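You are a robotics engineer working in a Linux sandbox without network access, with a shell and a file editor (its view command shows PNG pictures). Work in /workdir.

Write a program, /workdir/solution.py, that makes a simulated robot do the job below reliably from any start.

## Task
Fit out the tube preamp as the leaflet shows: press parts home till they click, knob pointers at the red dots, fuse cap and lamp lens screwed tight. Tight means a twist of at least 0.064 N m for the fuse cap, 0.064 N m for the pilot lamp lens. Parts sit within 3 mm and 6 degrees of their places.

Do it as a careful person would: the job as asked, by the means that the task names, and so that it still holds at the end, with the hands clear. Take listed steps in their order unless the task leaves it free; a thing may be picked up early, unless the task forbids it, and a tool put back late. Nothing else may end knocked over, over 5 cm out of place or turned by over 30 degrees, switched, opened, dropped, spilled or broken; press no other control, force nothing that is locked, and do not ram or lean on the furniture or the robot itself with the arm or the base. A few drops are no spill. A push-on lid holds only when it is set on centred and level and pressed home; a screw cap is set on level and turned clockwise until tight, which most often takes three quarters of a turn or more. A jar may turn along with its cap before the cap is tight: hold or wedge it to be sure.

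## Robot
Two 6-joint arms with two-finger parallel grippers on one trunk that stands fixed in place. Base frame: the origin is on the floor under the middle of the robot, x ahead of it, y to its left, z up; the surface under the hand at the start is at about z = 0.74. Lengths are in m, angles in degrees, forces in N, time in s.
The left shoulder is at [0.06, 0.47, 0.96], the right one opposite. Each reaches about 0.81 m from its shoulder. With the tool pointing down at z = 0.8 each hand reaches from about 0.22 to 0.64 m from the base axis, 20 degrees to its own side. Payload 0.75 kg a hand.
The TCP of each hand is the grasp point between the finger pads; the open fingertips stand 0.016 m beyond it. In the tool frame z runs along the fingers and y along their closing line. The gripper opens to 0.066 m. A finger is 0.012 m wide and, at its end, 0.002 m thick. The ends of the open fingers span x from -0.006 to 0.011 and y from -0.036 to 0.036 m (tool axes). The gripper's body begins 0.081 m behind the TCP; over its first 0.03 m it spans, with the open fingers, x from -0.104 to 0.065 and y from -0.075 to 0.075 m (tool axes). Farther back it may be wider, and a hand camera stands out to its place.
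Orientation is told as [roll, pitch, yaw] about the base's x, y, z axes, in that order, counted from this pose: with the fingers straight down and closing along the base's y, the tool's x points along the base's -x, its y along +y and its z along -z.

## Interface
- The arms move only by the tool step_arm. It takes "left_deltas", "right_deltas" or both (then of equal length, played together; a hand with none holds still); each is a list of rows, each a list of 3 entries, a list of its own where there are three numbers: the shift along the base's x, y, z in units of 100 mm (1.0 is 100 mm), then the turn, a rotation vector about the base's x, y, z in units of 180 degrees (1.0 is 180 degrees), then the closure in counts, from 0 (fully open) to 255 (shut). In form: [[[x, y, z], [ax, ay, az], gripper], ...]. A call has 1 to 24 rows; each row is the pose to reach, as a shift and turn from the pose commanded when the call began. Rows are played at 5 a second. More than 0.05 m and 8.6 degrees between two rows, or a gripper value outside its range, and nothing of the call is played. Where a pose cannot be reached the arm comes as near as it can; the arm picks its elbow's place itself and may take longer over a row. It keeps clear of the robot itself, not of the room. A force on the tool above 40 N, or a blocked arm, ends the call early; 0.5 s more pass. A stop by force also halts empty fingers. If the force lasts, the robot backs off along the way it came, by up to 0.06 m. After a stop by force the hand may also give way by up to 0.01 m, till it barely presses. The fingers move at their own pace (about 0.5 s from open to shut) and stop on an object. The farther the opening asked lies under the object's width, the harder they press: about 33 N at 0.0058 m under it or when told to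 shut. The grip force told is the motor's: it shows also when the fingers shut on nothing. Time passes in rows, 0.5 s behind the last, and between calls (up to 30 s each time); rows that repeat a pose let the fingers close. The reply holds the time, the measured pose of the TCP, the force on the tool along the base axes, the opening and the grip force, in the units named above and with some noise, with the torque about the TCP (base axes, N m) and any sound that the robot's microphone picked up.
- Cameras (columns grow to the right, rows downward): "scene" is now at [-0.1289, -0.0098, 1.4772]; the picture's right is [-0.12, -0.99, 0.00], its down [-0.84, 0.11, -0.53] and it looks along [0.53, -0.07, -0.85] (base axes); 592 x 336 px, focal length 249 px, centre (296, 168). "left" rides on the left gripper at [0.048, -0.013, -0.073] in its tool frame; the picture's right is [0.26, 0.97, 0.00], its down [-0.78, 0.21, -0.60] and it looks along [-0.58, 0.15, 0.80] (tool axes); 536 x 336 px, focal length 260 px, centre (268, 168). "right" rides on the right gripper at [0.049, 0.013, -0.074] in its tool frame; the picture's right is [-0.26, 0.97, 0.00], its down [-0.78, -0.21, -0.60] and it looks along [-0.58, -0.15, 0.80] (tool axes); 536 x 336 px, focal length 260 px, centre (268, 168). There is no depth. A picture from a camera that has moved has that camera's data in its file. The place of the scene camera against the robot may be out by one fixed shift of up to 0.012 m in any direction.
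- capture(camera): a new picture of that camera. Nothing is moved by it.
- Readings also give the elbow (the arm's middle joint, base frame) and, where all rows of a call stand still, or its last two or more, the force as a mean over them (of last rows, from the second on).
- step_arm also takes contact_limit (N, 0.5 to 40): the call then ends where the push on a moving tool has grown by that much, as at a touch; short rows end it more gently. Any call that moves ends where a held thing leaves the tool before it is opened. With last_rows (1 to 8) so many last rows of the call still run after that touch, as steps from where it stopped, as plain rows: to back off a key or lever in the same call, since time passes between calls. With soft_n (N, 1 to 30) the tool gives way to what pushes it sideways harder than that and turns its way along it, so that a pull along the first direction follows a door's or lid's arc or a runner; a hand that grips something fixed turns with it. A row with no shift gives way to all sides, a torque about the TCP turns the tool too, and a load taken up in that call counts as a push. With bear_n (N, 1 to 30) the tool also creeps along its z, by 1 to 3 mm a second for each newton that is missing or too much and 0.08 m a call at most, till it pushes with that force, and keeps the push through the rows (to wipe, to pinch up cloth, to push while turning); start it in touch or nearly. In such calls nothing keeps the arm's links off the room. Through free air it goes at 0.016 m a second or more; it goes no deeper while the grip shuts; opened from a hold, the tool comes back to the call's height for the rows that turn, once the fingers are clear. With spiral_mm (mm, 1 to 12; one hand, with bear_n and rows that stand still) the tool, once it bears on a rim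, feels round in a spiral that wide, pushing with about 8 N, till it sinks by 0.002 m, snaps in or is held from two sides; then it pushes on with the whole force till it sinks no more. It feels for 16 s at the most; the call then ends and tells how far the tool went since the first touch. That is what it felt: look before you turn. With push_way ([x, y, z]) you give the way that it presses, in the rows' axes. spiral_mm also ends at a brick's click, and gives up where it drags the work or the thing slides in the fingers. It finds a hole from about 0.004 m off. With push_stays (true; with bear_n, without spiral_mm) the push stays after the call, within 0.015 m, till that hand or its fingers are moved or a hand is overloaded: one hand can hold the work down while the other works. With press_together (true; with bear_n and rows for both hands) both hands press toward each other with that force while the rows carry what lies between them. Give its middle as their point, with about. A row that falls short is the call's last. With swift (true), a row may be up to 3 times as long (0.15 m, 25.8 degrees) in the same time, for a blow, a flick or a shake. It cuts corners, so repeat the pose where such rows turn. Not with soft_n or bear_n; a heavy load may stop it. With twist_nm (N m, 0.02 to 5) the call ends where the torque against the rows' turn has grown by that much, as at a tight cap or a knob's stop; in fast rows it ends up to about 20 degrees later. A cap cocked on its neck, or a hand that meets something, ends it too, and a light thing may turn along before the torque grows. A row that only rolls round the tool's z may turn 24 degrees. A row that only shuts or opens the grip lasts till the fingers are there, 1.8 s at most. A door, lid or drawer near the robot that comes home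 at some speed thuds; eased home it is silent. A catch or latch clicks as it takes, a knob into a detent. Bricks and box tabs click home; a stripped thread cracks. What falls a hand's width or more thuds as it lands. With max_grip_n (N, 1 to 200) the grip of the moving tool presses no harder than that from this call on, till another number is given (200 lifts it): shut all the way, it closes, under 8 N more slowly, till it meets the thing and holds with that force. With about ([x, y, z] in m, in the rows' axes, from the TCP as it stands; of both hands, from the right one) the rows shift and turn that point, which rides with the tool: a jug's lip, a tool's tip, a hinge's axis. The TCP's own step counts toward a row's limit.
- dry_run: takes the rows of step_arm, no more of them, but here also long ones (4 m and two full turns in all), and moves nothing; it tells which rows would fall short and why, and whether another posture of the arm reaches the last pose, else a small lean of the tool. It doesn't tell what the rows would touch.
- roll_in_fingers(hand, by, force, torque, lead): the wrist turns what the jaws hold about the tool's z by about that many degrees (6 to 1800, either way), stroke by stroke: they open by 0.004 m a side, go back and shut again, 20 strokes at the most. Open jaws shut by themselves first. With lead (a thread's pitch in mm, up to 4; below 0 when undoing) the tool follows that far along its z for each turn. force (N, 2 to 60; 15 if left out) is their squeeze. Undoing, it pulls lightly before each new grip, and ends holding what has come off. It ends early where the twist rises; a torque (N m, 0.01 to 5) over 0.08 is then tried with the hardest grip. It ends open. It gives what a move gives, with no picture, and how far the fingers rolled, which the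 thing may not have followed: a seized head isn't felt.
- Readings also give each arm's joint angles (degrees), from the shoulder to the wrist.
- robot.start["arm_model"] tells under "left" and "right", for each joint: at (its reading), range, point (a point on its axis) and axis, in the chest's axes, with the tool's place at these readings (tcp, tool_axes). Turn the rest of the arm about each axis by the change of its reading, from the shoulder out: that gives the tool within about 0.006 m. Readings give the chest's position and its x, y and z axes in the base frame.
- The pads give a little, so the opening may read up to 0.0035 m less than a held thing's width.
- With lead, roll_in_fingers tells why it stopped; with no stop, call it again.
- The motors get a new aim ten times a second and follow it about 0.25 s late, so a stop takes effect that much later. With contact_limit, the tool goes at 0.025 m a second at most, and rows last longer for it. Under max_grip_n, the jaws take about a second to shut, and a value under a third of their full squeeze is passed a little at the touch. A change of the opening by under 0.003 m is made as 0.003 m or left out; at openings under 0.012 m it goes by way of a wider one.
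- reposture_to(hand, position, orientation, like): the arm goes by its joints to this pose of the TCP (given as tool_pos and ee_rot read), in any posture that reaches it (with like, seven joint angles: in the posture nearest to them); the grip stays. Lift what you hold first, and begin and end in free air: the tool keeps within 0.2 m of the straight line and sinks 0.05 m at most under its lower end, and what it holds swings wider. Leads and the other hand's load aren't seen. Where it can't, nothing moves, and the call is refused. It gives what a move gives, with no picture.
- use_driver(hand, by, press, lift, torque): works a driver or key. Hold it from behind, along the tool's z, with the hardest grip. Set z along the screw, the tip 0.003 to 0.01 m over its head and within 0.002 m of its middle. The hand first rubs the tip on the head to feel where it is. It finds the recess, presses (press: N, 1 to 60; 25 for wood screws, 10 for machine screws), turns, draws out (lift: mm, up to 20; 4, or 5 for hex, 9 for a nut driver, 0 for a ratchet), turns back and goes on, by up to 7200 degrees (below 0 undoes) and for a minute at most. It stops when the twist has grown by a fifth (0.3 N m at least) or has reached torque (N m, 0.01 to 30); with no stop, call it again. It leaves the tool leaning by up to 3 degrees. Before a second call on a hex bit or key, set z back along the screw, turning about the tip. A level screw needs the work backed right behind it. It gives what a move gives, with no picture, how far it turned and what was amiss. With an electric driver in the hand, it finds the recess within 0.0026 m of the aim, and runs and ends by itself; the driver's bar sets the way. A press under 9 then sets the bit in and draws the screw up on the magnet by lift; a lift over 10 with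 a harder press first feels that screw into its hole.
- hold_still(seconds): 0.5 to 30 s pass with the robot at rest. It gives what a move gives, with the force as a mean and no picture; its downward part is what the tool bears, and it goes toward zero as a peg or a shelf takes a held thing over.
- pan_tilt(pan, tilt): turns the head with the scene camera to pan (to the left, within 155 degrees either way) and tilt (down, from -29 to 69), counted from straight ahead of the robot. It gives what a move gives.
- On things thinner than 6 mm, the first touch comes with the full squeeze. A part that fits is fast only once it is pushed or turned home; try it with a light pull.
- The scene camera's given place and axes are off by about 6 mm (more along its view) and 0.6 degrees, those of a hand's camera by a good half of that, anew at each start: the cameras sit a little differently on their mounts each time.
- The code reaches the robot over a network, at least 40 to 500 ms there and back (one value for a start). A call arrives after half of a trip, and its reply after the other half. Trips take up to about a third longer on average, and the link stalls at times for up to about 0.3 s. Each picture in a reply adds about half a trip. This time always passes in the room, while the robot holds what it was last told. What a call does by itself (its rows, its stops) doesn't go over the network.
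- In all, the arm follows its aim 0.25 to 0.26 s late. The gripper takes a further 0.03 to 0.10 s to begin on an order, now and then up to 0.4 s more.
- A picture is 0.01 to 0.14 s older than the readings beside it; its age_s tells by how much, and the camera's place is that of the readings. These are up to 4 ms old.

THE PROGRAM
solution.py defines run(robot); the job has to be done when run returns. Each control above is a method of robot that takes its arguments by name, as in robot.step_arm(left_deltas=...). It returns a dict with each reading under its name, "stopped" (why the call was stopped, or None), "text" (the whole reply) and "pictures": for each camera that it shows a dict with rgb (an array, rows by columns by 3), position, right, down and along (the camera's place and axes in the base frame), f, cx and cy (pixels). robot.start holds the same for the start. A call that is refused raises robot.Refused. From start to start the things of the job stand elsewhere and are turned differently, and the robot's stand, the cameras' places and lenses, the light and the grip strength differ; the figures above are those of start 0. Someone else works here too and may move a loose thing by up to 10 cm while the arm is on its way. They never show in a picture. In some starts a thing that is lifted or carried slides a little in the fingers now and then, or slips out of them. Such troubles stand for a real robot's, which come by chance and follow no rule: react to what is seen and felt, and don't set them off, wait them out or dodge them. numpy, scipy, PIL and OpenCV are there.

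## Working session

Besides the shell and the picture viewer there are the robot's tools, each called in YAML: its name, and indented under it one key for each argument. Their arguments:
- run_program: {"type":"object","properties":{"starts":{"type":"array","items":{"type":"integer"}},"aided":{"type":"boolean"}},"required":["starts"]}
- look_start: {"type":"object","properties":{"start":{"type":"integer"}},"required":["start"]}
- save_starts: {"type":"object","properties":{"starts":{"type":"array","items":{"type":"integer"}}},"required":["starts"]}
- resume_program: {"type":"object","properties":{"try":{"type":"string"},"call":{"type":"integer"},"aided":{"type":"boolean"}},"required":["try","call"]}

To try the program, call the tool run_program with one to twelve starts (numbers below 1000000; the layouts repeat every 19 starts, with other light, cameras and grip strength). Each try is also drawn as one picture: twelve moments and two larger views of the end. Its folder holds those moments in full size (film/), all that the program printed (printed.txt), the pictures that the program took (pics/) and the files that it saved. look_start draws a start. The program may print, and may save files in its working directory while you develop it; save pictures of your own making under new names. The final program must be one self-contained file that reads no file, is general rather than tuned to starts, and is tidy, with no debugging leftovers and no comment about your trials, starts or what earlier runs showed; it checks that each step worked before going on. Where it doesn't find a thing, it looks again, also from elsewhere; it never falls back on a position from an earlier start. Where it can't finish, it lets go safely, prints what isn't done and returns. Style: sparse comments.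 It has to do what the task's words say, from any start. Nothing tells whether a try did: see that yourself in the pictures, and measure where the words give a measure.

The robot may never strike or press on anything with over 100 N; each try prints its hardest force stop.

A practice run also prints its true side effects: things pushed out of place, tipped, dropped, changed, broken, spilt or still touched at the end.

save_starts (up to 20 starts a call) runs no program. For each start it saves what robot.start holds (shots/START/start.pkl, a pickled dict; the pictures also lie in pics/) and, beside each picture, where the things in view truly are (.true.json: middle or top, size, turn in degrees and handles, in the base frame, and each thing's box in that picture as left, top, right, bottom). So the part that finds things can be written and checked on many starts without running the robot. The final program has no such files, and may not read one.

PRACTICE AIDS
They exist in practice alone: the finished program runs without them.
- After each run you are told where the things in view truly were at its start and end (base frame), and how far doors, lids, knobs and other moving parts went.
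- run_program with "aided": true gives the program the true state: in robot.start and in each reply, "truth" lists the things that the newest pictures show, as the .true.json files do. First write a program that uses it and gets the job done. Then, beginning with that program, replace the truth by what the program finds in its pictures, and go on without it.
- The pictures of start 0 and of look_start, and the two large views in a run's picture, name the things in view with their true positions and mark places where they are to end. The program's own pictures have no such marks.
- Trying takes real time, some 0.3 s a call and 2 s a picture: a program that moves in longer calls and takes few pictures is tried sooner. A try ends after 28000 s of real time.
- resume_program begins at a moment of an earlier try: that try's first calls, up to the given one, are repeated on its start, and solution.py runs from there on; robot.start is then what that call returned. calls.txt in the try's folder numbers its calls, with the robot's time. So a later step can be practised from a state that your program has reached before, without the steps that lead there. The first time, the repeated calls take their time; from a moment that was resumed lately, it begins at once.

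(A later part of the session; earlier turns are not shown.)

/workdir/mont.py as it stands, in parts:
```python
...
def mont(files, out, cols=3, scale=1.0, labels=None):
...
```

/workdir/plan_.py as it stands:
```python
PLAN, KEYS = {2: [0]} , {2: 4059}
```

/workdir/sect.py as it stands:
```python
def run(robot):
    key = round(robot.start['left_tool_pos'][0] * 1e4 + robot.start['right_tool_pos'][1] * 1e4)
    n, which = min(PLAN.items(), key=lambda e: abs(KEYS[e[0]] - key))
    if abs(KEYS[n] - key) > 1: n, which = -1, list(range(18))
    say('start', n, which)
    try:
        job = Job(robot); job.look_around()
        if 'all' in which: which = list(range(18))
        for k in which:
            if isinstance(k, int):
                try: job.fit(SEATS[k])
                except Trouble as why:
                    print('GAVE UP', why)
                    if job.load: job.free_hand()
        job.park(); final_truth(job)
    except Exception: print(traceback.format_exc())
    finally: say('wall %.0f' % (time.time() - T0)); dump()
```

```bash
cd /workdir; sed -n 1290,1629p solution.py
```

```text
            T = with_pointer(shot, kind, pose(None, shift) @ T)
            return share + likeness([shot], kind, T[None], 1.5)[0] - 8 * norm((T - part.pose)[:3, 3]), T

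        rough = search([shot], kind, shifted(part.pose, grid(span, 1.5 * MM)), 1)
        merit, T = max(map(refine, [part.pose] + [T for _, T in rough]), key=lambda fit: fit[0])
        if merit < 0.66:
            self.lose(part, 'is no longer where it was')
        part.pose, part.likeness = T, 1.0
        return shot

    def see_load(self, touched=False):
        """Finds how the held part lies in the fingers now."""
        self.check_load()
        shot, part = self.look(), self.load
        pad = self.tool @ pose(None, PAD)
        held = self.imprint.track(shot, pad, pose(None, -PAD) @ self.held, touched)
        part.pose = with_pointer(shot, part.kind, pad @ held)
        self.held, self.imprint = inv(self.tool) @ part.pose, Imprint(shot, part.kind, part.pose)

    def check_load(self):
        if self.arm.width < 0.5 * self.load.kind.width:
            self.lose(self.load, 'has left the fingers')

    def inspect(self, part, seat):
        """Looks at a part that has been let go of in its seat, and gives its pose against the seat."""
        kind = part.kind
        poses = shifted(seat.pose, MM * np.mgrid[-1.5:1.6:0.5, -1.5:1.6:0.5, -1:8.1:0.75].reshape(3, -1).T)
        for turn in (None, 0, 35):
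            shot = self.look() if turn is None else self.view(apply(seat.pose, UP * kind.height / 2), 0.17, 57, turn)
            total, seen = outline_scores(shot, kind.bare, poses, 1.0)
            scores = total / (seen + 2)
            T = poses[scores.argmax()]
            shift, _ = fit_outline([shot], kind.bare, T, MM, (2, 1.5))
            part.pose = with_pointer(shot, kind, pose(None, shift) @ T)
            if scores.max() > 0.3:
                return inv(seat.pose) @ part.pose
        self.lose(part, 'has not stayed in its seat')

    # ------------------------------------------------------------ taking and putting

    def take(self, move):
        """Grips a part and lifts it. False if it stands too far from where the grasp was planned."""
        arm, part, grasp = move.arm, move.part, move.grasp
        kind, planned = part.kind, part.pose[:3, 3]
        self.use(arm)

        def aim():
            return pose(None, part.pose[:3, 3] - planned) @ grasp

        arm.opening = kind.width + GAP
        height = max(0.045, kind.height - kind.grip + 0.024)
        back = height * max(0, tilt_of(grasp) - 16) / 32 * unit(grasp[:3, 2] * [1, 1, 0])
        self.travel(pose(None, -back) @ arm.above(grasp, PAD, height))
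        first = self.locate(part, 21 * MM)
        for attempt in range(4):
            if norm(part.pose[:3, 3] - planned) > 7 * MM:
                return False
            self.sink(aim(), PAD)
            shot = self.locate(part, 9 * MM, [first])
            error = apply(self.tool, PAD) - apply(aim(), PAD)
            if max(norm(error[:2]), abs(error[2] + 0.5 * MM)) < (2.7 + 0.4 * attempt) * MM:
                break
            arm.rise(0.022)
        else:
            return False
        self.imprint = Imprint(shot, kind, part.pose)
        if not self.shut(part, 200):
            self.lose(part, 'was not between the fingers')
        self.load, self.held = part, inv(self.tool) @ part.pose
        axis = self.held[:3, 2]
        self.held[:3, :3] = turn_between(axis, unit(axis * [1, 0, 1])) @ self.held[:3, :3]
        self.held[1, 3] = 0
        self.see_load()
        arm.line(raised(arm.tool, 0.02), 4 * MM, free=False)
        self.check_load()
        return True

    def shut(self, part, force):
        """Closes the fingers on a part, and opens them again if it is not there."""
        arm = self.arm
        arm.send([], 0, max_grip_n=force)
        found = abs(arm.width - part.kind.width) < 4 * MM
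        if not found:
            arm.let_go(max(arm.width + GAP / 2, part.kind.width + GAP))
        return found

    def holding(self, goal, put):
        """The tool pose that has the load at a goal. A part without a key is turned as suits the planned tool pose."""
        keyed = self.load.kind in KEYED and goal[2, 3] > RACK
        return goal @ pose(rot(UP * DEG * (0 if keyed else yaw_of(put @ self.held @ inv(goal))))) @ inv(self.held)

    def carry(self, goal, put, height):
        self.travel(self.arm.above(self.holding(goal, put), self.held[:3, 3], height))
        self.see_load()

    def lower(self, goal, put, beyond):
        self.sink(self.holding(goal, put), self.held[:3, 3], beyond)
        self.check_load()

    def release(self):
        self.arm.let_go(self.load.kind.width + GAP)
        self.load = None

    def set_down(self, goal, put):
        part = self.load
        self.carry(goal, put, 0.018)
        self.lower(goal, put, 4 * MM)
        part.pose = pose(rot(UP * yaw_of(self.tool @ self.held) * DEG), np.r_[self.foot[:2], goal[2, 3]])
        self.release()
        self.back_off(part)

    def free_spots(self, part):
        return [spot for spot in RELAYS if clearance(np.array([[*spot, TABLE + 0.01]]), self.others(part)) > 0.04]

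    def put_aside(self):
        """Stands the load on the table in front of the chassis."""
        arm = self.arm
        arm.rise(0.02)
        goals = [(pose(None, (*spot, TABLE)), pose(leaning(arm.heading(spot) + aside, max(tilt_of(self.held), 5))))
                 for aside in (0, -25, 25, -50, 50) for spot in self.free_spots(self.load)]
        self.set_down(*max(goals, key=lambda goal: arm.at_ease(self.holding(*goal), 12)))

    def relay(self, loose):
        """Puts one of the parts on the table in front of the chassis, where both arms reach it."""
        for part, turn, rank in product(loose, sorted(range(-160, 181, 20), key=abs), range(2)):
            arm = self.nearest_arms(part.pose[:3, 3])[rank]
            moves = [plan_move(arm, part, pose(rot(UP * turn * DEG), (*spot, TABLE)), self.others(part), self.setbacks)
                     for spot in self.free_spots(part)]
            if any(moves):
                move = max(filter(None, moves), key=lambda move: move.merit - 20 * abs(move.goal[1, 3] - RELAYS[0, 1]))
                if self.take(move):
                    self.set_down(move.goal, move.put)
                return
        self.lose(loose[0], 'stands where no hand can take it')

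    # ------------------------------------------------------------ fitting

    def latched(self):
        return self.arm.heard.count('snap') > self.arm.heard.count('pop')

    def enter(self, seat, put):
        """Brings the load into its seat far enough to be let go of. True if it went straight in."""
        arm, kind = self.arm, seat.kind
        rim, clear = seat.at(seat.rim), seat.entry + 14 * MM
        outward = leaning(arm.heading(rim[:3, 3]), 90)[:, 2] * (0.5 if kind is FUSE else 1)
        self.carry(rim, put, clear - seat.rim)
        for attempt, shift in enumerate(np.tile(OUTWARD, 3 if kind is FUSE else 1)):
            self.lower(pose(None, shift * outward) @ rim, put, seat.rim - seat.led)
            blocked = self.foot[2] > seat.caught and kind is not FUSE
            if blocked:
                arm.push(3, self.foot)
            feel = blocked and self.foot[2] > seat.caught and attempt % 4 == 3
            if feel:
                arm.bear(6)
            if self.foot[2] < seat.caught or feel or self.latched():
                self.see_load(True)
                depth, aside = seat.caught - self.foot[2], norm((self.foot - seat.pose[:3, 3])[:2])
                if self.latched() or (depth > 0 and aside < 2 * MM + depth / 2):
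                    return tilt_of(self.tool @ self.held) < 4 and not (feel or (kind in KNOBS and (blocked or attempt)))
            arm.rise(clear - self.foot[2])
            self.see_load(True)
        raise Mishap(f'the {kind.name} does not go in')

    def push_until_click(self, point, forces):
        for force in forces:
            if self.latched() or not self.arm.push(force, point):
                break

    def press_home(self, part, seat):
        """Presses on the top of a part with the fingertips until it clicks."""
        arm, kind = self.arm, seat.kind
        top = seat.pose[:3, 3] + UP * (kind.height - 6.5 * MM * (kind is TUBE))
        headings = arm.heading(top) + np.arange(-60, 61, 15)
        poses = [pose(leaning(heading, tilt), top) @ pose(None, (-5 * MM * (tilt > 0), 0, -16.5 * MM))
                 for tilt in TILTS for heading in headings]
        merit = merits(poses, 12 * MM, [other for other in self.parts if norm((other.pose - seat.pose)[:2, 3]) > 0.01])
        merit -= (0.2 * TILTS[:, None] + 0.04 * np.abs(headings - arm.heading(top))).ravel()
        goal = next((poses[k] for k in np.argsort(-merit) if arm.at_ease(poses[k], 16)), poses[-1])
        tips = apply(inv(goal), top)
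        arm.opening = 0 if kind is FUSE else 12 * MM
        self.travel(arm.above(goal, tips, 0.028))
        self.look()
        self.sink(raised(goal, 2 * MM), tips, 3 * MM)
        self.push_until_click(top, (5,) if kind is FUSE else (8, 14, 20, 25, 30))
        arm.rise(0.03)
        arm.send([], kind.width + GAP)

    def aim_pointer(self, part, seat):
        """Turns a knob that stands on its shaft, between the open fingers, toward the red dot."""
        arm, middle = self.arm, pose(None, seat.pose[:3, 3])
        for _ in range(3):
            between_pads = norm(apply(self.tool, PAD) - apply(part.pose, UP * part.kind.grip)) < 6 * MM
            if abs(yaw_of(part.pose)) < 2 or not between_pads:
                return
            if self.shut(part, 200):
                off = yaw_of(with_pointer(self.look(), part.kind, part.pose))
                arm.line(middle @ pose(rot(-UP * off * DEG)) @ inv(middle) @ arm.tool, free=False)
                arm.let_go(part.kind.width + GAP)
            self.inspect(part, seat)

    def twist(self, seat, heading, tilt, turn, lift):
        """Turns the hand about the axis of a seat, from a heading on. Gives the clockwise twist at the end."""
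        arm, q, path = self.arm, self.arm.q, []
        for angle in np.linspace(0, turn, int(abs(turn) / 8.05) + 2)[1:]:
            q = arm.must_solve(inv(self.bias) @ raised(stroke_pose(seat, heading + angle, tilt), lift), q)
            path.append(q)
        arm.follow(path, False)
        return -arm.torque @ self.tool[:3, 2]

    def screw_tight(self, part, seat):
        """Turns a part clockwise until it is down and the fingers slip on it at more than the twist asked for."""
        arm, kind, twists, placed = self.arm, seat.kind, [], False
        heading, tilt = plan_stroke(arm, seat, self.others(part))
        start = stroke_pose(seat, heading, tilt)
        for stroke in range(28):
            error = apply(self.tool, PAD) - apply(start, PAD)
            if arm.astray or not placed or norm(error[:2]) > 3.5 * MM or abs(error[2]) > 4 * MM:
                self.back_off(part)
                arm.opening = kind.width + GAP
                self.travel(arm.above(start, PAD, 0.028))
                self.look()
                self.sink(start, PAD)
            if not self.shut(part, TURNING_GRIP if stroke < 15 else 200):
                if not placed and stroke:
                    self.lose(part, 'has not stayed in its seat')
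                placed = False
                continue
            placed = True
            twists.append(sum(self.twist(seat, heading - turn, tilt, -STROKE / 3, -2 * MM)
                              for turn in np.arange(0, STROKE, STROKE / 3) if not arm.astray) / 3 * (not arm.astray))
            arm.let_go(kind.width + GAP)
            tight = len(twists) > 3 and sum(twist > TIGHT for twist in twists[-3:]) >= 2
            if tight and self.inspect(part, seat)[2, 3] < 1.8 * MM:
                return
            if not arm.astray:
                self.twist(seat, heading - STROKE, tilt, STROKE, MM)
        raise Trouble(f'the {kind.name} does not come tight')

    def home(self, part, seat):
        return part.pose[2, 3] < seat.pose[2, 3] + 2.5 * MM if part.kind is FUSE else self.latched()

    def fasten(self, part, seat):
        """Presses or screws home a part that stands in its seat, and checks that it is."""
        kind = part.kind
        if kind in SCREWED:
            self.screw_tight(part, seat)
            self.back_off(part)
        else:
            self.inspect(part, seat)
            if kind in KNOBS and not self.latched():
                self.aim_pointer(part, seat)
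            self.back_off(part)
            for _ in range(3):
                if not self.home(part, seat):
                    self.press_home(part, seat)
                    self.inspect(part, seat)
            if not self.home(part, seat):
                raise Mishap(f'the {kind.name} does not go home')
            if kind in KNOBS and abs(yaw_of(part.pose)) > 4.5:
                raise Mishap(f'the {kind.name} points past its dot')
        part.pose, part.seated = seat.pose, True

    def plan(self, seat, loose):
        """A move that takes one of the parts straight to the seat, or None."""
        steepest = 48 if seat.kind is RECTIFIER else 28
        moves = (plan_move(arm, part, seat.at(seat.led), self.others(part), self.setbacks, steepest)
                 for part in loose for arm in self.nearest_arms(seat.pose[:3, 3]))
        return next(filter(None, moves), None)

    def bring(self, seat):
        """One try at getting a part into the seat. Gives it, or None if it was only moved or found elsewhere."""
        kind = seat.kind
        if self.missing(kind):
            self.seek(kind)
        loose = sorted((part for part in self.parts if part.kind is kind and not part.seated),
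                       key=lambda part: min(arm.distance(part.pose[:3, 3]) for arm in self.arms))
        if not loose:
            raise Trouble(f'no {kind.name} was found for {seat.name}')
        inside = [part for part in loose if norm((part.pose - seat.pose)[:2, 3]) < 5 * MM]
        if inside and kind in SCREWED:
            self.use(self.nearest_arms(seat.pose[:3, 3])[0])
            return inside[0]
        move = self.plan(seat, inside or loose)
        if not move:
            return self.relay(inside or loose)
        if not self.take(move):
            return None
        move.arm.heard = ''
        if self.enter(seat, move.put) and kind in KNOBS + PINNED:
            self.push_until_click(self.foot, (8, 14, 19))
        self.release()
        move.part.pose = raised(seat.pose, 2.5 * MM * (kind in SCREWED))
        return move.part

    def fit(self, seat):
        kind, self.setbacks = seat.kind, 0
        for _ in range(14):
            try:
                part = self.bring(seat)
                if part:
                    return self.fasten(part, seat)
            except (Mishap, ValueError, self.robot.Refused) as why:
                print(f'{seat.name}: {why}')
                self.setbacks += 1
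                self.free_hand()
        raise Trouble(f'no {kind.name} could be fitted at {seat.name}')

    def free_hand(self):
        """Sets down whatever is held, and lifts the hand."""
        for _ in range(3):
            try:
                return self.put_aside() if self.load else self.arm.rise(0.04)
            except Mishap as why:
                print(why)
        raise Trouble('the hand could not be freed')

    def park(self):
        if self.load:
            self.free_hand()
        self.arm.opening = max(self.arm.opening, 0.03)
        self.travel(self.rest_pose(self.arm))


def run(robot):
    job, left = None, list(SEATS)
    try:
        job = Job(robot)
        job.look_around()
        while left:
            job.fit(left[0])
            left.pop(0)
    except Exception as why:
        print(f'Stopped: {why}.')
    try:
        if job:
            job.park()
    except Exception as why:
        print(f'The hand is not parked: {why}.')
    undone = ', '.join(f'{seat.kind.name} at {seat.name}' for seat in left)
    print(f'Not done: {undone}.' if left else 'All parts are fitted.')
```

```bash
cd /workdir; sed -n 40,140p runs/022_start47/calls.txt | cut -c1-200; ls runs/022_start47/pics | head -90 | tr '\n' ' '; cat mont.py; cat plan.sh; cat lg.sh; cat st.py
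```

```text
40 91.2 s step_arm
41 93.3 s step_arm
42 93.5 s capture
43 96.4 s step_arm
44 96.6 s capture
45 101.2 s step_arm
46 101.4 s capture
47 104.5 s step_arm
48 104.7 s capture
49 112.1 s step_arm
50 115.2 s step_arm
51 115.5 s capture
52 117.9 s step_arm
53 118.1 s capture
54 119.9 s step_arm
55 120.1 s capture
56 122.8 s step_arm
57 126.0 s step_arm
58 128.1 s step_arm
59 129.0 s reposture_to
60 131.1 s step_arm
61 131.3 s capture
62 134.2 s step_arm
63 134.4 s capture
64 138.6 s step_arm
65 138.8 s capture
66 141.7 s step_arm
67 141.9 s capture
68 147.1 s step_arm
69 147.3 s capture
70 149.6 s step_arm
71 149.8 s capture
72 151.5 s step_arm
73 151.7 s capture
74 154.3 s step_arm
75 158.1 s step_arm
76 158.3 s capture
77 161.2 s step_arm
78 162.7 s step_arm
79 164.0 s step_arm
80 164.2 s capture
81 166.9 s step_arm
82 167.1 s capture
83 169.3 s step_arm
84 170.8 s step_arm
85 172.9 s step_arm
86 173.1 s capture
87 176.0 s step_arm
88 180.0 s step_arm
89 180.2 s capture
90 182.7 s step_arm
91 182.9 s capture
92 184.7 s step_arm
93 186.2 s step_arm
94 186.4 s capture
95 188.1 s step_arm
96 188.3 s capture
97 190.9 s step_arm
98 193.9 s step_arm
99 194.1 s capture
100 196.9 s step_arm
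101 197.2 s capture
102 199.4 s step_arm
103 200.9 s step_arm
104 202.4 s step_arm
105 204.5 s step_arm
106 204.7 s capture
107 207.2 s step_arm
108 212.4 s step_arm
109 212.7 s capture
110 214.3 s step_arm
111 217.1 s step_arm
112 217.4 s capture
113 219.1 s step_arm
114 219.3 s capture
115 221.9 s step_arm
116 227.6 s step_arm
117 227.8 s capture
118 231.0 s step_arm
119 232.5 s step_arm
120 232.7 s capture
121 235.0 s step_arm
122 236.5 s step_arm
123 238.6 s step_arm
124 238.8 s capture
125 241.7 s step_arm
126 247.1 s step_arm
127 247.3 s capture
128 250.0 s step_arm
129 250.2 s capture
130 252.0 s step_arm
131 253.6 s step_arm
132 253.8 s capture
133 255.5 s step_arm
134 255.7 s capture
135 258.2 s step_arm
136 264.0 s step_arm
137 264.2 s capture
138 266.9 s step_arm
139 267.1 s capture
140 269.1 s step_arm
000_left.json 000_left.png 000_right.json 000_right.png 000_scene.json 000_scene.png 005_left.json 005_left.png 007_left.json 007_left.png 010_left.json 010_left.png 012_left.json 012_left.png 016_left.json 016_left.png 020_left.json 020_left.png 024_right.json 024_right.png 026_right.json 026_right.png 029_right.json 029_right.png 033_right.json 033_right.png 036_right.json 036_right.png 038_right.json 038_right.png 042_left.json 042_left.png 045_left.json 045_left.png 047_left.json 047_left.png 050_left.json 050_left.png 054_right.json 054_right.png 057_right.json 057_right.png 059_right.json 059_right.png 062_right.json 062_right.png 066_left.json 066_left.png 068_left.json 068_left.png 071_left.json 071_left.png 078_left.json 078_left.png 081_left.json 081_left.png 083_left.json 083_left.png 086_left.json 086_left.png 088_left.json 088_left.png 091_left.json 091_left.png 093_left.json 093_left.png 097_left.json 097_left.png 101_left.json 101_left.png 104_left.json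 104_left.png 108_left.json 108_left.png 112_left.json 112_left.png 114_left.json 114_left.png 118_left.json 118_left.png 120_left.json 120_left.png 123_left.json 123_left.png 126_left.json 126_left.png 131_left.json 131_left.png 135_left.json 135_left.png import sys, cv2, numpy as np
def mont(files, out, cols=3, scale=1.0, labels=None):
    ims=[cv2.imread(f) if isinstance(f,str) else f for f in files]
    ims=[cv2.resize(i,None,fx=scale,fy=scale,interpolation=cv2.INTER_CUBIC) for i in ims]
    h=max(i.shape[0] for i in ims); w=max(i.shape[1] for i in ims)
    rows=(len(ims)+cols-1)//cols
    M=np.zeros((rows*h,cols*w,3),np.uint8)
    for k,i in enumerate(ims):
        M[k//cols*h:k//cols*h+i.shape[0],k%cols*w:k%cols*w+i.shape[1]]=i
        if labels: cv2.putText(M,str(labels[k]),(k%cols*w+3,k//cols*h+14),0,0.5,(0,255,255),1)
    cv2.imwrite(out,M)
if __name__=='__main__':
    mont(sys.argv[4:],sys.argv[1],int(sys.argv[2]),float(sys.argv[3]),[f.split('/')[-1] for f in sys.argv[4:]])
#!/bin/bash
cd /workdir; python3 - "$1" > plan_.py <<'F'
import pickle,sys
P=eval(sys.argv[1]); K={}
for n in P:
    s=pickle.load(open(f'shots/{n}/start.pkl','rb')); K[n]=round(s['left_tool_pos'][0]*1e4+s['right_tool_pos'][1]*1e4)
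print('PLAN, KEYS =',P,',',K)
F
cat plan_.py; ./mk.sh devrec.py plan_.py sect.py
#!/bin/bash
# lg.sh run [regex to drop]
sed -e 's/bias \[0.0 0.0 0.0\] //; s/  */ /g; s/\[ /[/g; s/-0\.0/0/g; s/0\.0/0/g; s/(right hand)//; s/(left hand)//; s/the force on the tool passed its limit/LIMIT/; s/(the readings are from after the stop)//' /workdir/runs/$1/log.txt | grep -Ev "${2:-zzz}" | cut -c1-${3:-170}
import sys,glob,re,collections
rows=collections.OrderedDict()
runs=sorted(glob.glob('runs/%s_*'%sys.argv[1]),key=lambda r:int(r.split('start')[1]))
for run in runs:
    for l in open(run+'/log.txt'):
        m=re.match(r'\s*(\d+) (\w+ \w+):(\w*)\s+(.*)',l)
        if not m: continue
        d=rows.setdefault(m[2],{}).setdefault(run,collections.Counter()); t=m[4]
        for k,p in (('g','grasp error'),('l','lowered'),('p','pressed'),('s','stroke'),('r','relay'),('S','>> heard: snap')):
            if t.startswith(p): d[k]+=1
print(' '*13+' '.join('%-9s'%r.split('start')[1] for r in runs))
for n,r in rows.items():
    print('%-12s'%n,' '.join('%-9s'%(lambda d:'%d/%d%s%s%s'%(d['g']-d['r'],d['l']-d['r'],' p%d'%d['p'] if d['p'] else '',' s%d'%d['s'] if d['s'] else '',' r%d'%d['r'] if d['r']>1 else ''))(r.get(x,collections.Counter())) for x in runs))
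```

```bash
cd /workdir/runs/022_start47/pics; python3 ../../../mont.py /workdir/v/a.png 3 0.9 042_left.png 066_left.png 068_left.png 071_left.png 078_left.png 081_left.png 083_left.png 086_left.png 088_left.png 091_left.png 093_left.png 097_left.png; python3 ../../../mont.py /workdir/v/b.png 3 0.9 101_left.png 104_left.png 108_left.png 112_left.png 114_left.png 118_left.png 120_left.png 123_left.png 126_left.png 131_left.png 135_left.png; cat 066_left.json; head -40 ../calls.txt
```

```text
{"position": [0.5489, 0.379, 0.8999], "right": [0.1569, 0.9851, -0.0714], "down": [0.5331, -0.0236, 0.8457], "along": [0.8314, -0.1707, -0.5288], "f": 260.1, "cx": 268.0, "cy": 168.0, "age_s": 0.07}1 1.5 s reposture_to
2 3.7 s reposture_to
3 8.6 s step_arm
4 8.8 s capture
5 13.0 s step_arm
6 13.2 s capture
7 16.1 s step_arm
8 16.3 s capture
9 19.9 s step_arm
10 20.1 s capture
11 26.0 s step_arm
12 27.1 s step_arm
13 27.3 s capture
14 33.2 s step_arm
15 34.9 s step_arm
16 35.1 s capture
17 38.0 s step_arm
18 42.5 s step_arm
19 42.7 s capture
20 46.2 s step_arm
21 46.4 s capture
22 48.9 s step_arm
23 49.0 s capture
24 55.1 s step_arm
25 56.8 s step_arm
26 57.0 s capture
27 60.7 s step_arm
28 61.0 s capture
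29 64.2 s step_arm
30 64.4 s capture
31 67.8 s step_arm
32 70.0 s step_arm
33 70.2 s capture
34 73.2 s step_arm
35 73.4 s capture
36 77.9 s step_arm
37 78.1 s capture
38 81.1 s step_arm
39 81.3 s capture
40 91.2 s step_arm
```

View /workdir/v/a.png

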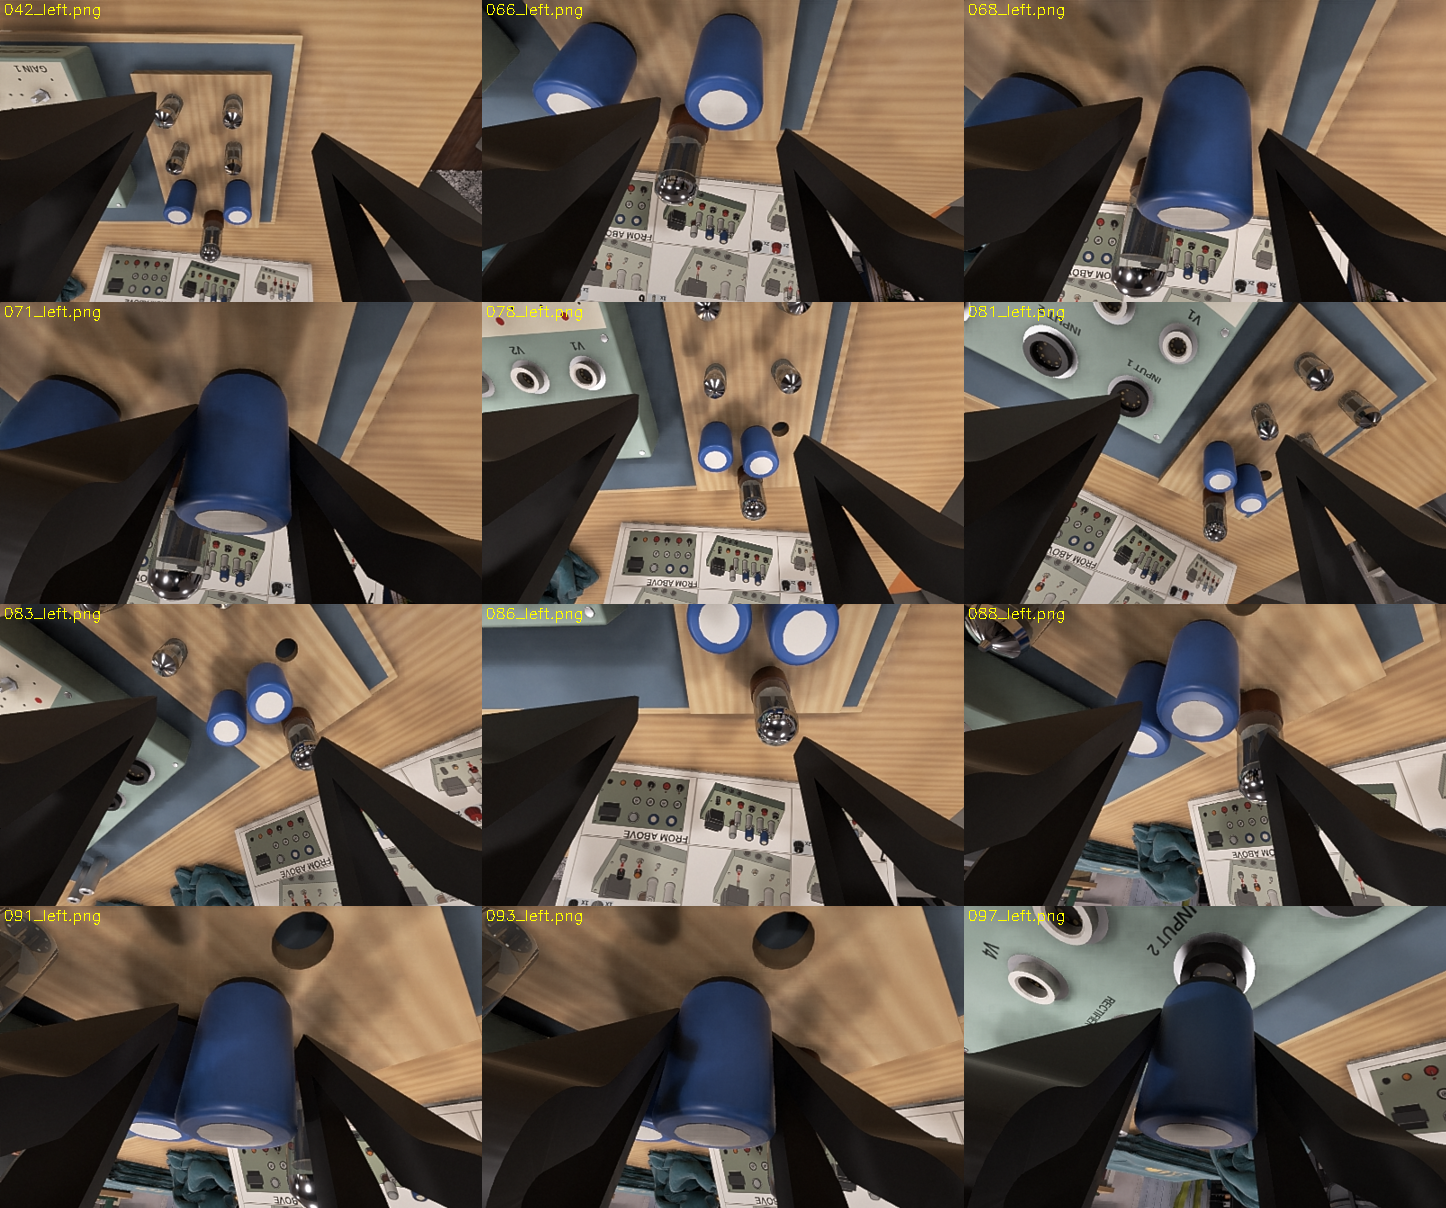

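```bash
cd /workdir/runs/022_start47; ls pics/*.png | sed 's/pics\///' | tail -75 | tr '\n' ' '; python3 - <<'F'
import glob,sys
sys.path.insert(0,'/workdir')
from mont import mont
fs=sorted(glob.glob('pics/*.png'),key=lambda f:int(f.split('/')[1].split('_')[0]))
fs=fs[-72:]
for k in range(2):
    g=fs[36*k:36*k+36]
    mont(g,f'/workdir/v/k{k}.png',6,0.5,[f[5:-4] for f in g])
F
```

```text
748_right.png 753_right.png 756_right.png 761_right.png 763_right.png 765_right.png 767_right.png 769_right.png 771_right.png 774_right.png 776_right.png 780_right.png 787_left.png 789_left.png 791_left.png 795_left.png 800_left.png 802_left.png 804_left.png 807_left.png 809_left.png 813_left.png 817_right.png 819_right.png 822_right.png 824_right.png 828_right.png 834_left.png 836_left.png 839_left.png 841_left.png 844_left.png 846_left.png 850_left.png 854_right.png 857_right.png 860_right.png 863_right.png 868_right.png 870_right.png 872_right.png 875_right.png 877_right.png 879_right.png 882_right.png 885_right.png 889_right.png 891_right.png 895_right.png 900_right.png 902_right.png 905_right.png 908_right.png 910_right.png 914_right.png 920_left.png 924_left.png 926_left.png 928_left.png 930_left.png 932_left.png 934_left.png 936_left.png 939_left.png 943_left.png 945_left.png 947_left.png 950_left.png 956_left.png 959_right.png 961_right.png 963_right.png 966_right.png 968_right.png 972_right.png 
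```

View /workdir/v/k0.png

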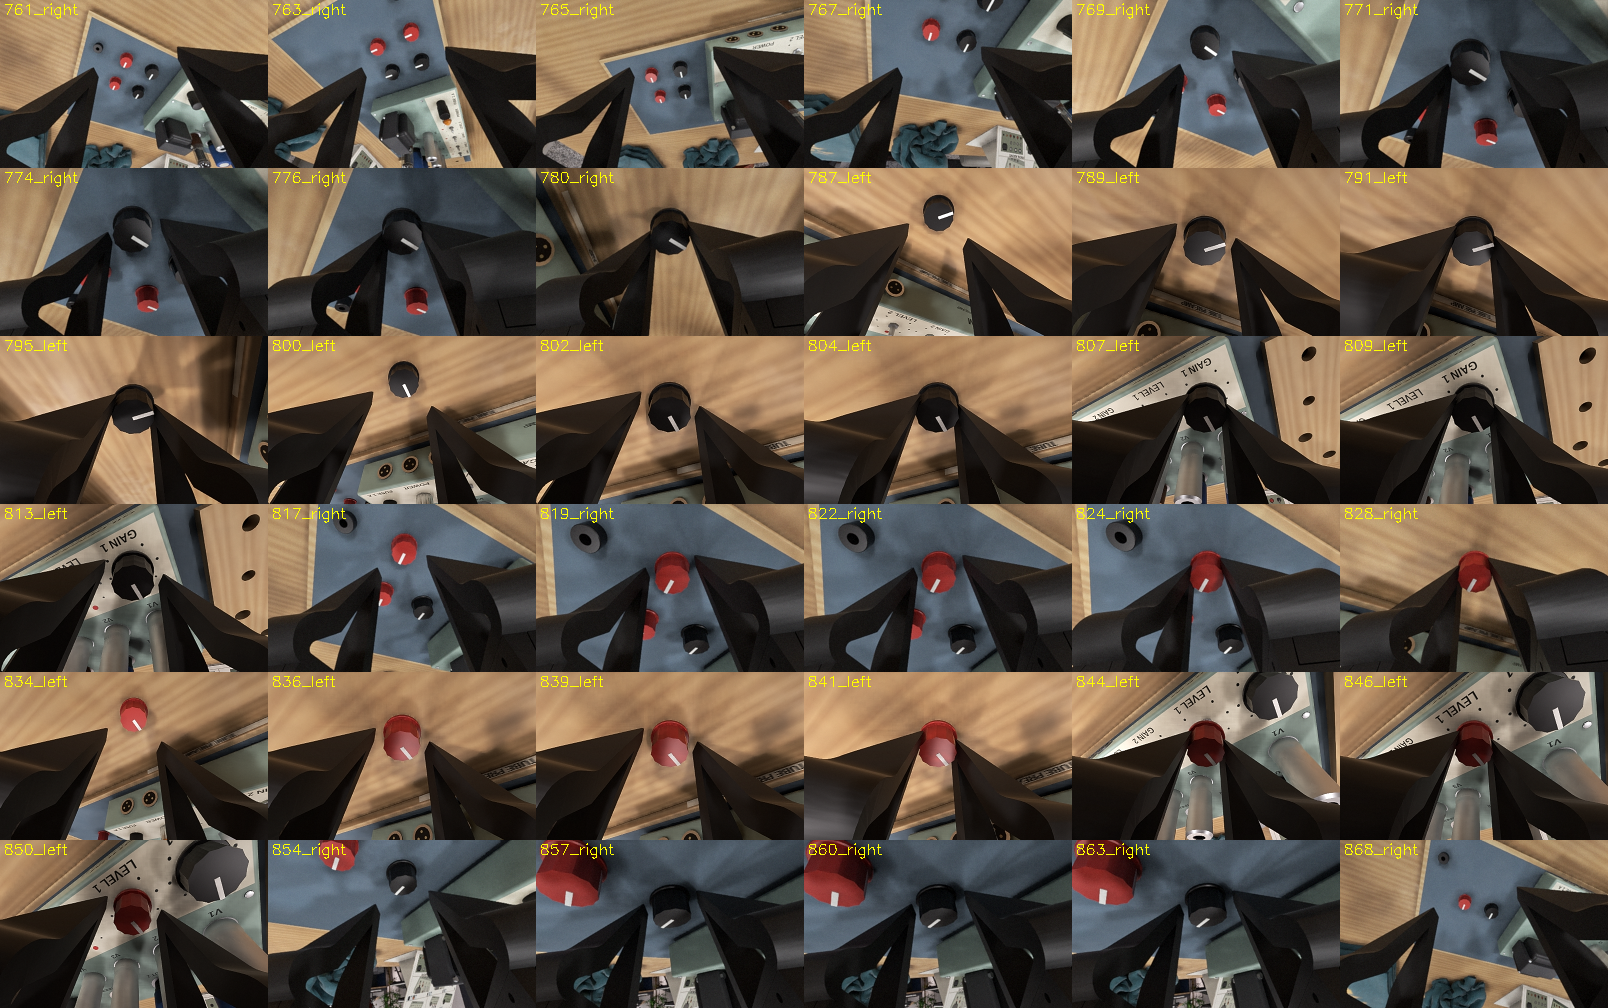

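```bash
cd /workdir/runs/022_start47/pics; ls *.png | awk -F_ '$1>735 && $1<762' | tr '\n' ' '; python3 ../../../mont.py /workdir/v/a.png 3 1.0 $(ls *.png | awk -F_ '$1>744 && $1<760') 854_right.png 857_right.png 860_right.png 863_right.png 877_right.png 879_right.png 882_right.png 885_right.png 889_right.png; for k in 854 857 860 863; do cat ${k}_right.json; echo; done; cat /workdir/mk.sh /workdir/devrec.py /workdir/sect.py
```

```text
737_right.png 740_right.png 743_right.png 745_right.png 748_right.png 753_right.png 756_right.png 761_right.png {"position": [0.4587, -0.2128, 0.8585], "right": [-0.5495, 0.8278, 0.1127], "down": [0.4136, 0.1523, 0.8976], "along": [0.7259, 0.5399, -0.4261], "f": 260.1, "cx": 268.0, "cy": 168.0, "age_s": 0.091}
{"position": [0.4697, -0.2005, 0.8139], "right": [-0.558, 0.8225, 0.1099], "down": [0.419, 0.1649, 0.8929], "along": [0.7162, 0.5443, -0.4367], "f": 260.1, "cx": 268.0, "cy": 168.0, "age_s": 0.084}
{"position": [0.4691, -0.1996, 0.8148], "right": [-0.5528, 0.8248, 0.1188], "down": [0.4282, 0.1589, 0.8896], "along": [0.7149, 0.5425, -0.4411], "f": 260.1, "cx": 268.0, "cy": 168.0, "age_s": 0.103}
{"position": [0.4706, -0.1991, 0.8156], "right": [-0.5524, 0.8259, 0.1123], "down": [0.4318, 0.1683, 0.8861], "along": [0.713, 0.538, -0.4497], "f": 260.1, "cx": 268.0, "cy": 168.0, "age_s": 0.072}
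#!/bin/bash
cd /workdir; cat src/[a-y]_*.py "$@" > solution.py; python3 -c "import ast;ast.parse(open('solution.py').read())"; wc -l solution.py


# ---- dev recorder
import pickle, traceback, time
T0 = time.time(); META = open('meta.pkl', 'wb')
np.set_printoptions(precision=1, suppress=True, linewidth=220, floatmode='fixed')
REC = dict(shots=[], tag='', step='', truth=None, t=0, log=[], job=None)
LOG = open('log.txt', 'w')
def say(*a): print('%4.0f %-12s' % (REC['t'], REC['step'] + ':' + REC['tag']), *a, file=LOG, flush=True)
_print = print
def print(*a, **k):
    if not k: say('PRINT', *a)
    _print(*a, **k)
def tag(t): REC['tag'] = t
def step(seat): REC['step'] = seat.kind.name.split()[-1][:5] + ' ' + seat.name.replace(' ', '')[:6]; REC['tag'] = ''; say('wall %.0f' % (time.time() - T0))
def describe(move): return REC['job'].arm.side + ' ' + ' '.join('%s h%.0f t%.0f' % ((T[:3, 3] / MM).round().astype(int), yaw_of(T[:3, :3] @ TOOL_DOWN), tilt_of(T)) for T in move)
_look, _note, _send, _init = Arm.look, Arm.note, Arm.send, Job.__init__
def look(self):
    s = _look(self); j = REC['job']
    pickle.dump((None, s.focal, s.centre, s.camera, np.packbits(s.free > 0), dict(true=true_frame(self), tag=REC['tag'], step=REC['step'], side=self.side, model=s.camera.copy(), tool=self.tool, width=self.width, t=REC['t'], chassis=self.chassis, truth=REC['truth'],
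        held=j.held.copy() if j.load else None, parts=[(p.kind.name, p.pose.copy(), p.seated, p is j.load) for p in j.parts])), META); META.flush(); return s
STD = ('time_s', 'left_', 'right_', 'chest', 'head pan', 'left joints', 'right joints', 'stops so', 'picture', 'camera')
def note(self, reply):
    _note(self, reply); self.raw = np.radians(reply[self.side + '_joint angles'])[Chain.JOINTS]; REC['t'] = reply['time_s']
    if reply.get('truth') is not None and reply.get('pictures'): REC['truth'] = reply['truth']
    h = ' / '.join(l for l in reply['text'].split('\n') if l.strip() and not l.startswith(STD))
    if h and (self.stopped or reply.get('heard') or not reply.get('pictures')): say('   >>', h.replace('; the commanded pose is now the measured one', ';=').replace('it sank and bears again, or is held from two sides', 'sank')[:300])
def send(self, aims, then=None, **o):
    q0 = self.q; r = _send(self, aims, then, **o)
    REC['log'].append(dict(side=self.side, tag=REC['step'] + ':' + REC['tag'], t=REC['t'], q0=q0, aims=np.array(aims if len(aims) else [self.aim]), raw=self.raw, q=self.q, drag=self.drag.copy(), trim=self.trim.copy(), F=self.force, M=self.torque, tool=self.tool, w=self.width)); return r
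def init(self, robot): REC['job'] = self; _init(self, robot)
Arm.look, Arm.note, Arm.send, Job.__init__ = look, note, send, init
def dump():
    pickle.dump(REC['log'], open('log.pkl', 'wb')); pickle.dump(REC.get('extra'), open('extra.pkl', 'wb'))
def true_frame(arm):
    for t in (REC['truth'] or []) + ([] if 'frame' in REC else list(arm.robot.start.get('truth') or [])):
        if 'chassis' in t['name']: REC['frame'] = pose(rot(UP * (t['yaw'] + 90) * DEG), (t['centre'][0], t['centre'][1], .802))
    return REC.get('frame', arm.chassis)
def truth_of(job, kind, T):
    W = true_frame(job.arm); p = apply(T, UP * kind.height / 2); o = []
    for t in REC['truth'] or []:
        c = apply(inv(W), t['centre'])
        if kind.name.split()[-1][:4] in t['name'] and ('shield' in t['name']) == (kind is SHIELD) and norm(c - p) < .025:
            o.append('| err %s yaw %.0f tilt %s' % ((p - c) / MM, t['yaw'] + 90 - rotvec(W)[2] / DEG, t['tilt']))
    return ' '.join(o)
def final_truth(job):
    job.robot.capture(camera='scene'); _print('end at %.0f s' % REC['t'])
def run(robot):
    key = round(robot.start['left_tool_pos'][0] * 1e4 + robot.start['right_tool_pos'][1] * 1e4)
    n, which = min(PLAN.items(), key=lambda e: abs(KEYS[e[0]] - key))
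    if abs(KEYS[n] - key) > 1: n, which = -1, list(range(18))
    say('start', n, which)
    try:
        job = Job(robot); job.look_around()
        if 'all' in which: which = list(range(18))
        for k in which:
            if isinstance(k, int):
                try: job.fit(SEATS[k])
                except Trouble as why:
                    print('GAVE UP', why)
                    if job.load: job.free_hand()
        job.park(); final_truth(job)
    except Exception: print(traceback.format_exc())
    finally: say('wall %.0f' % (time.time() - T0)); dump()
```

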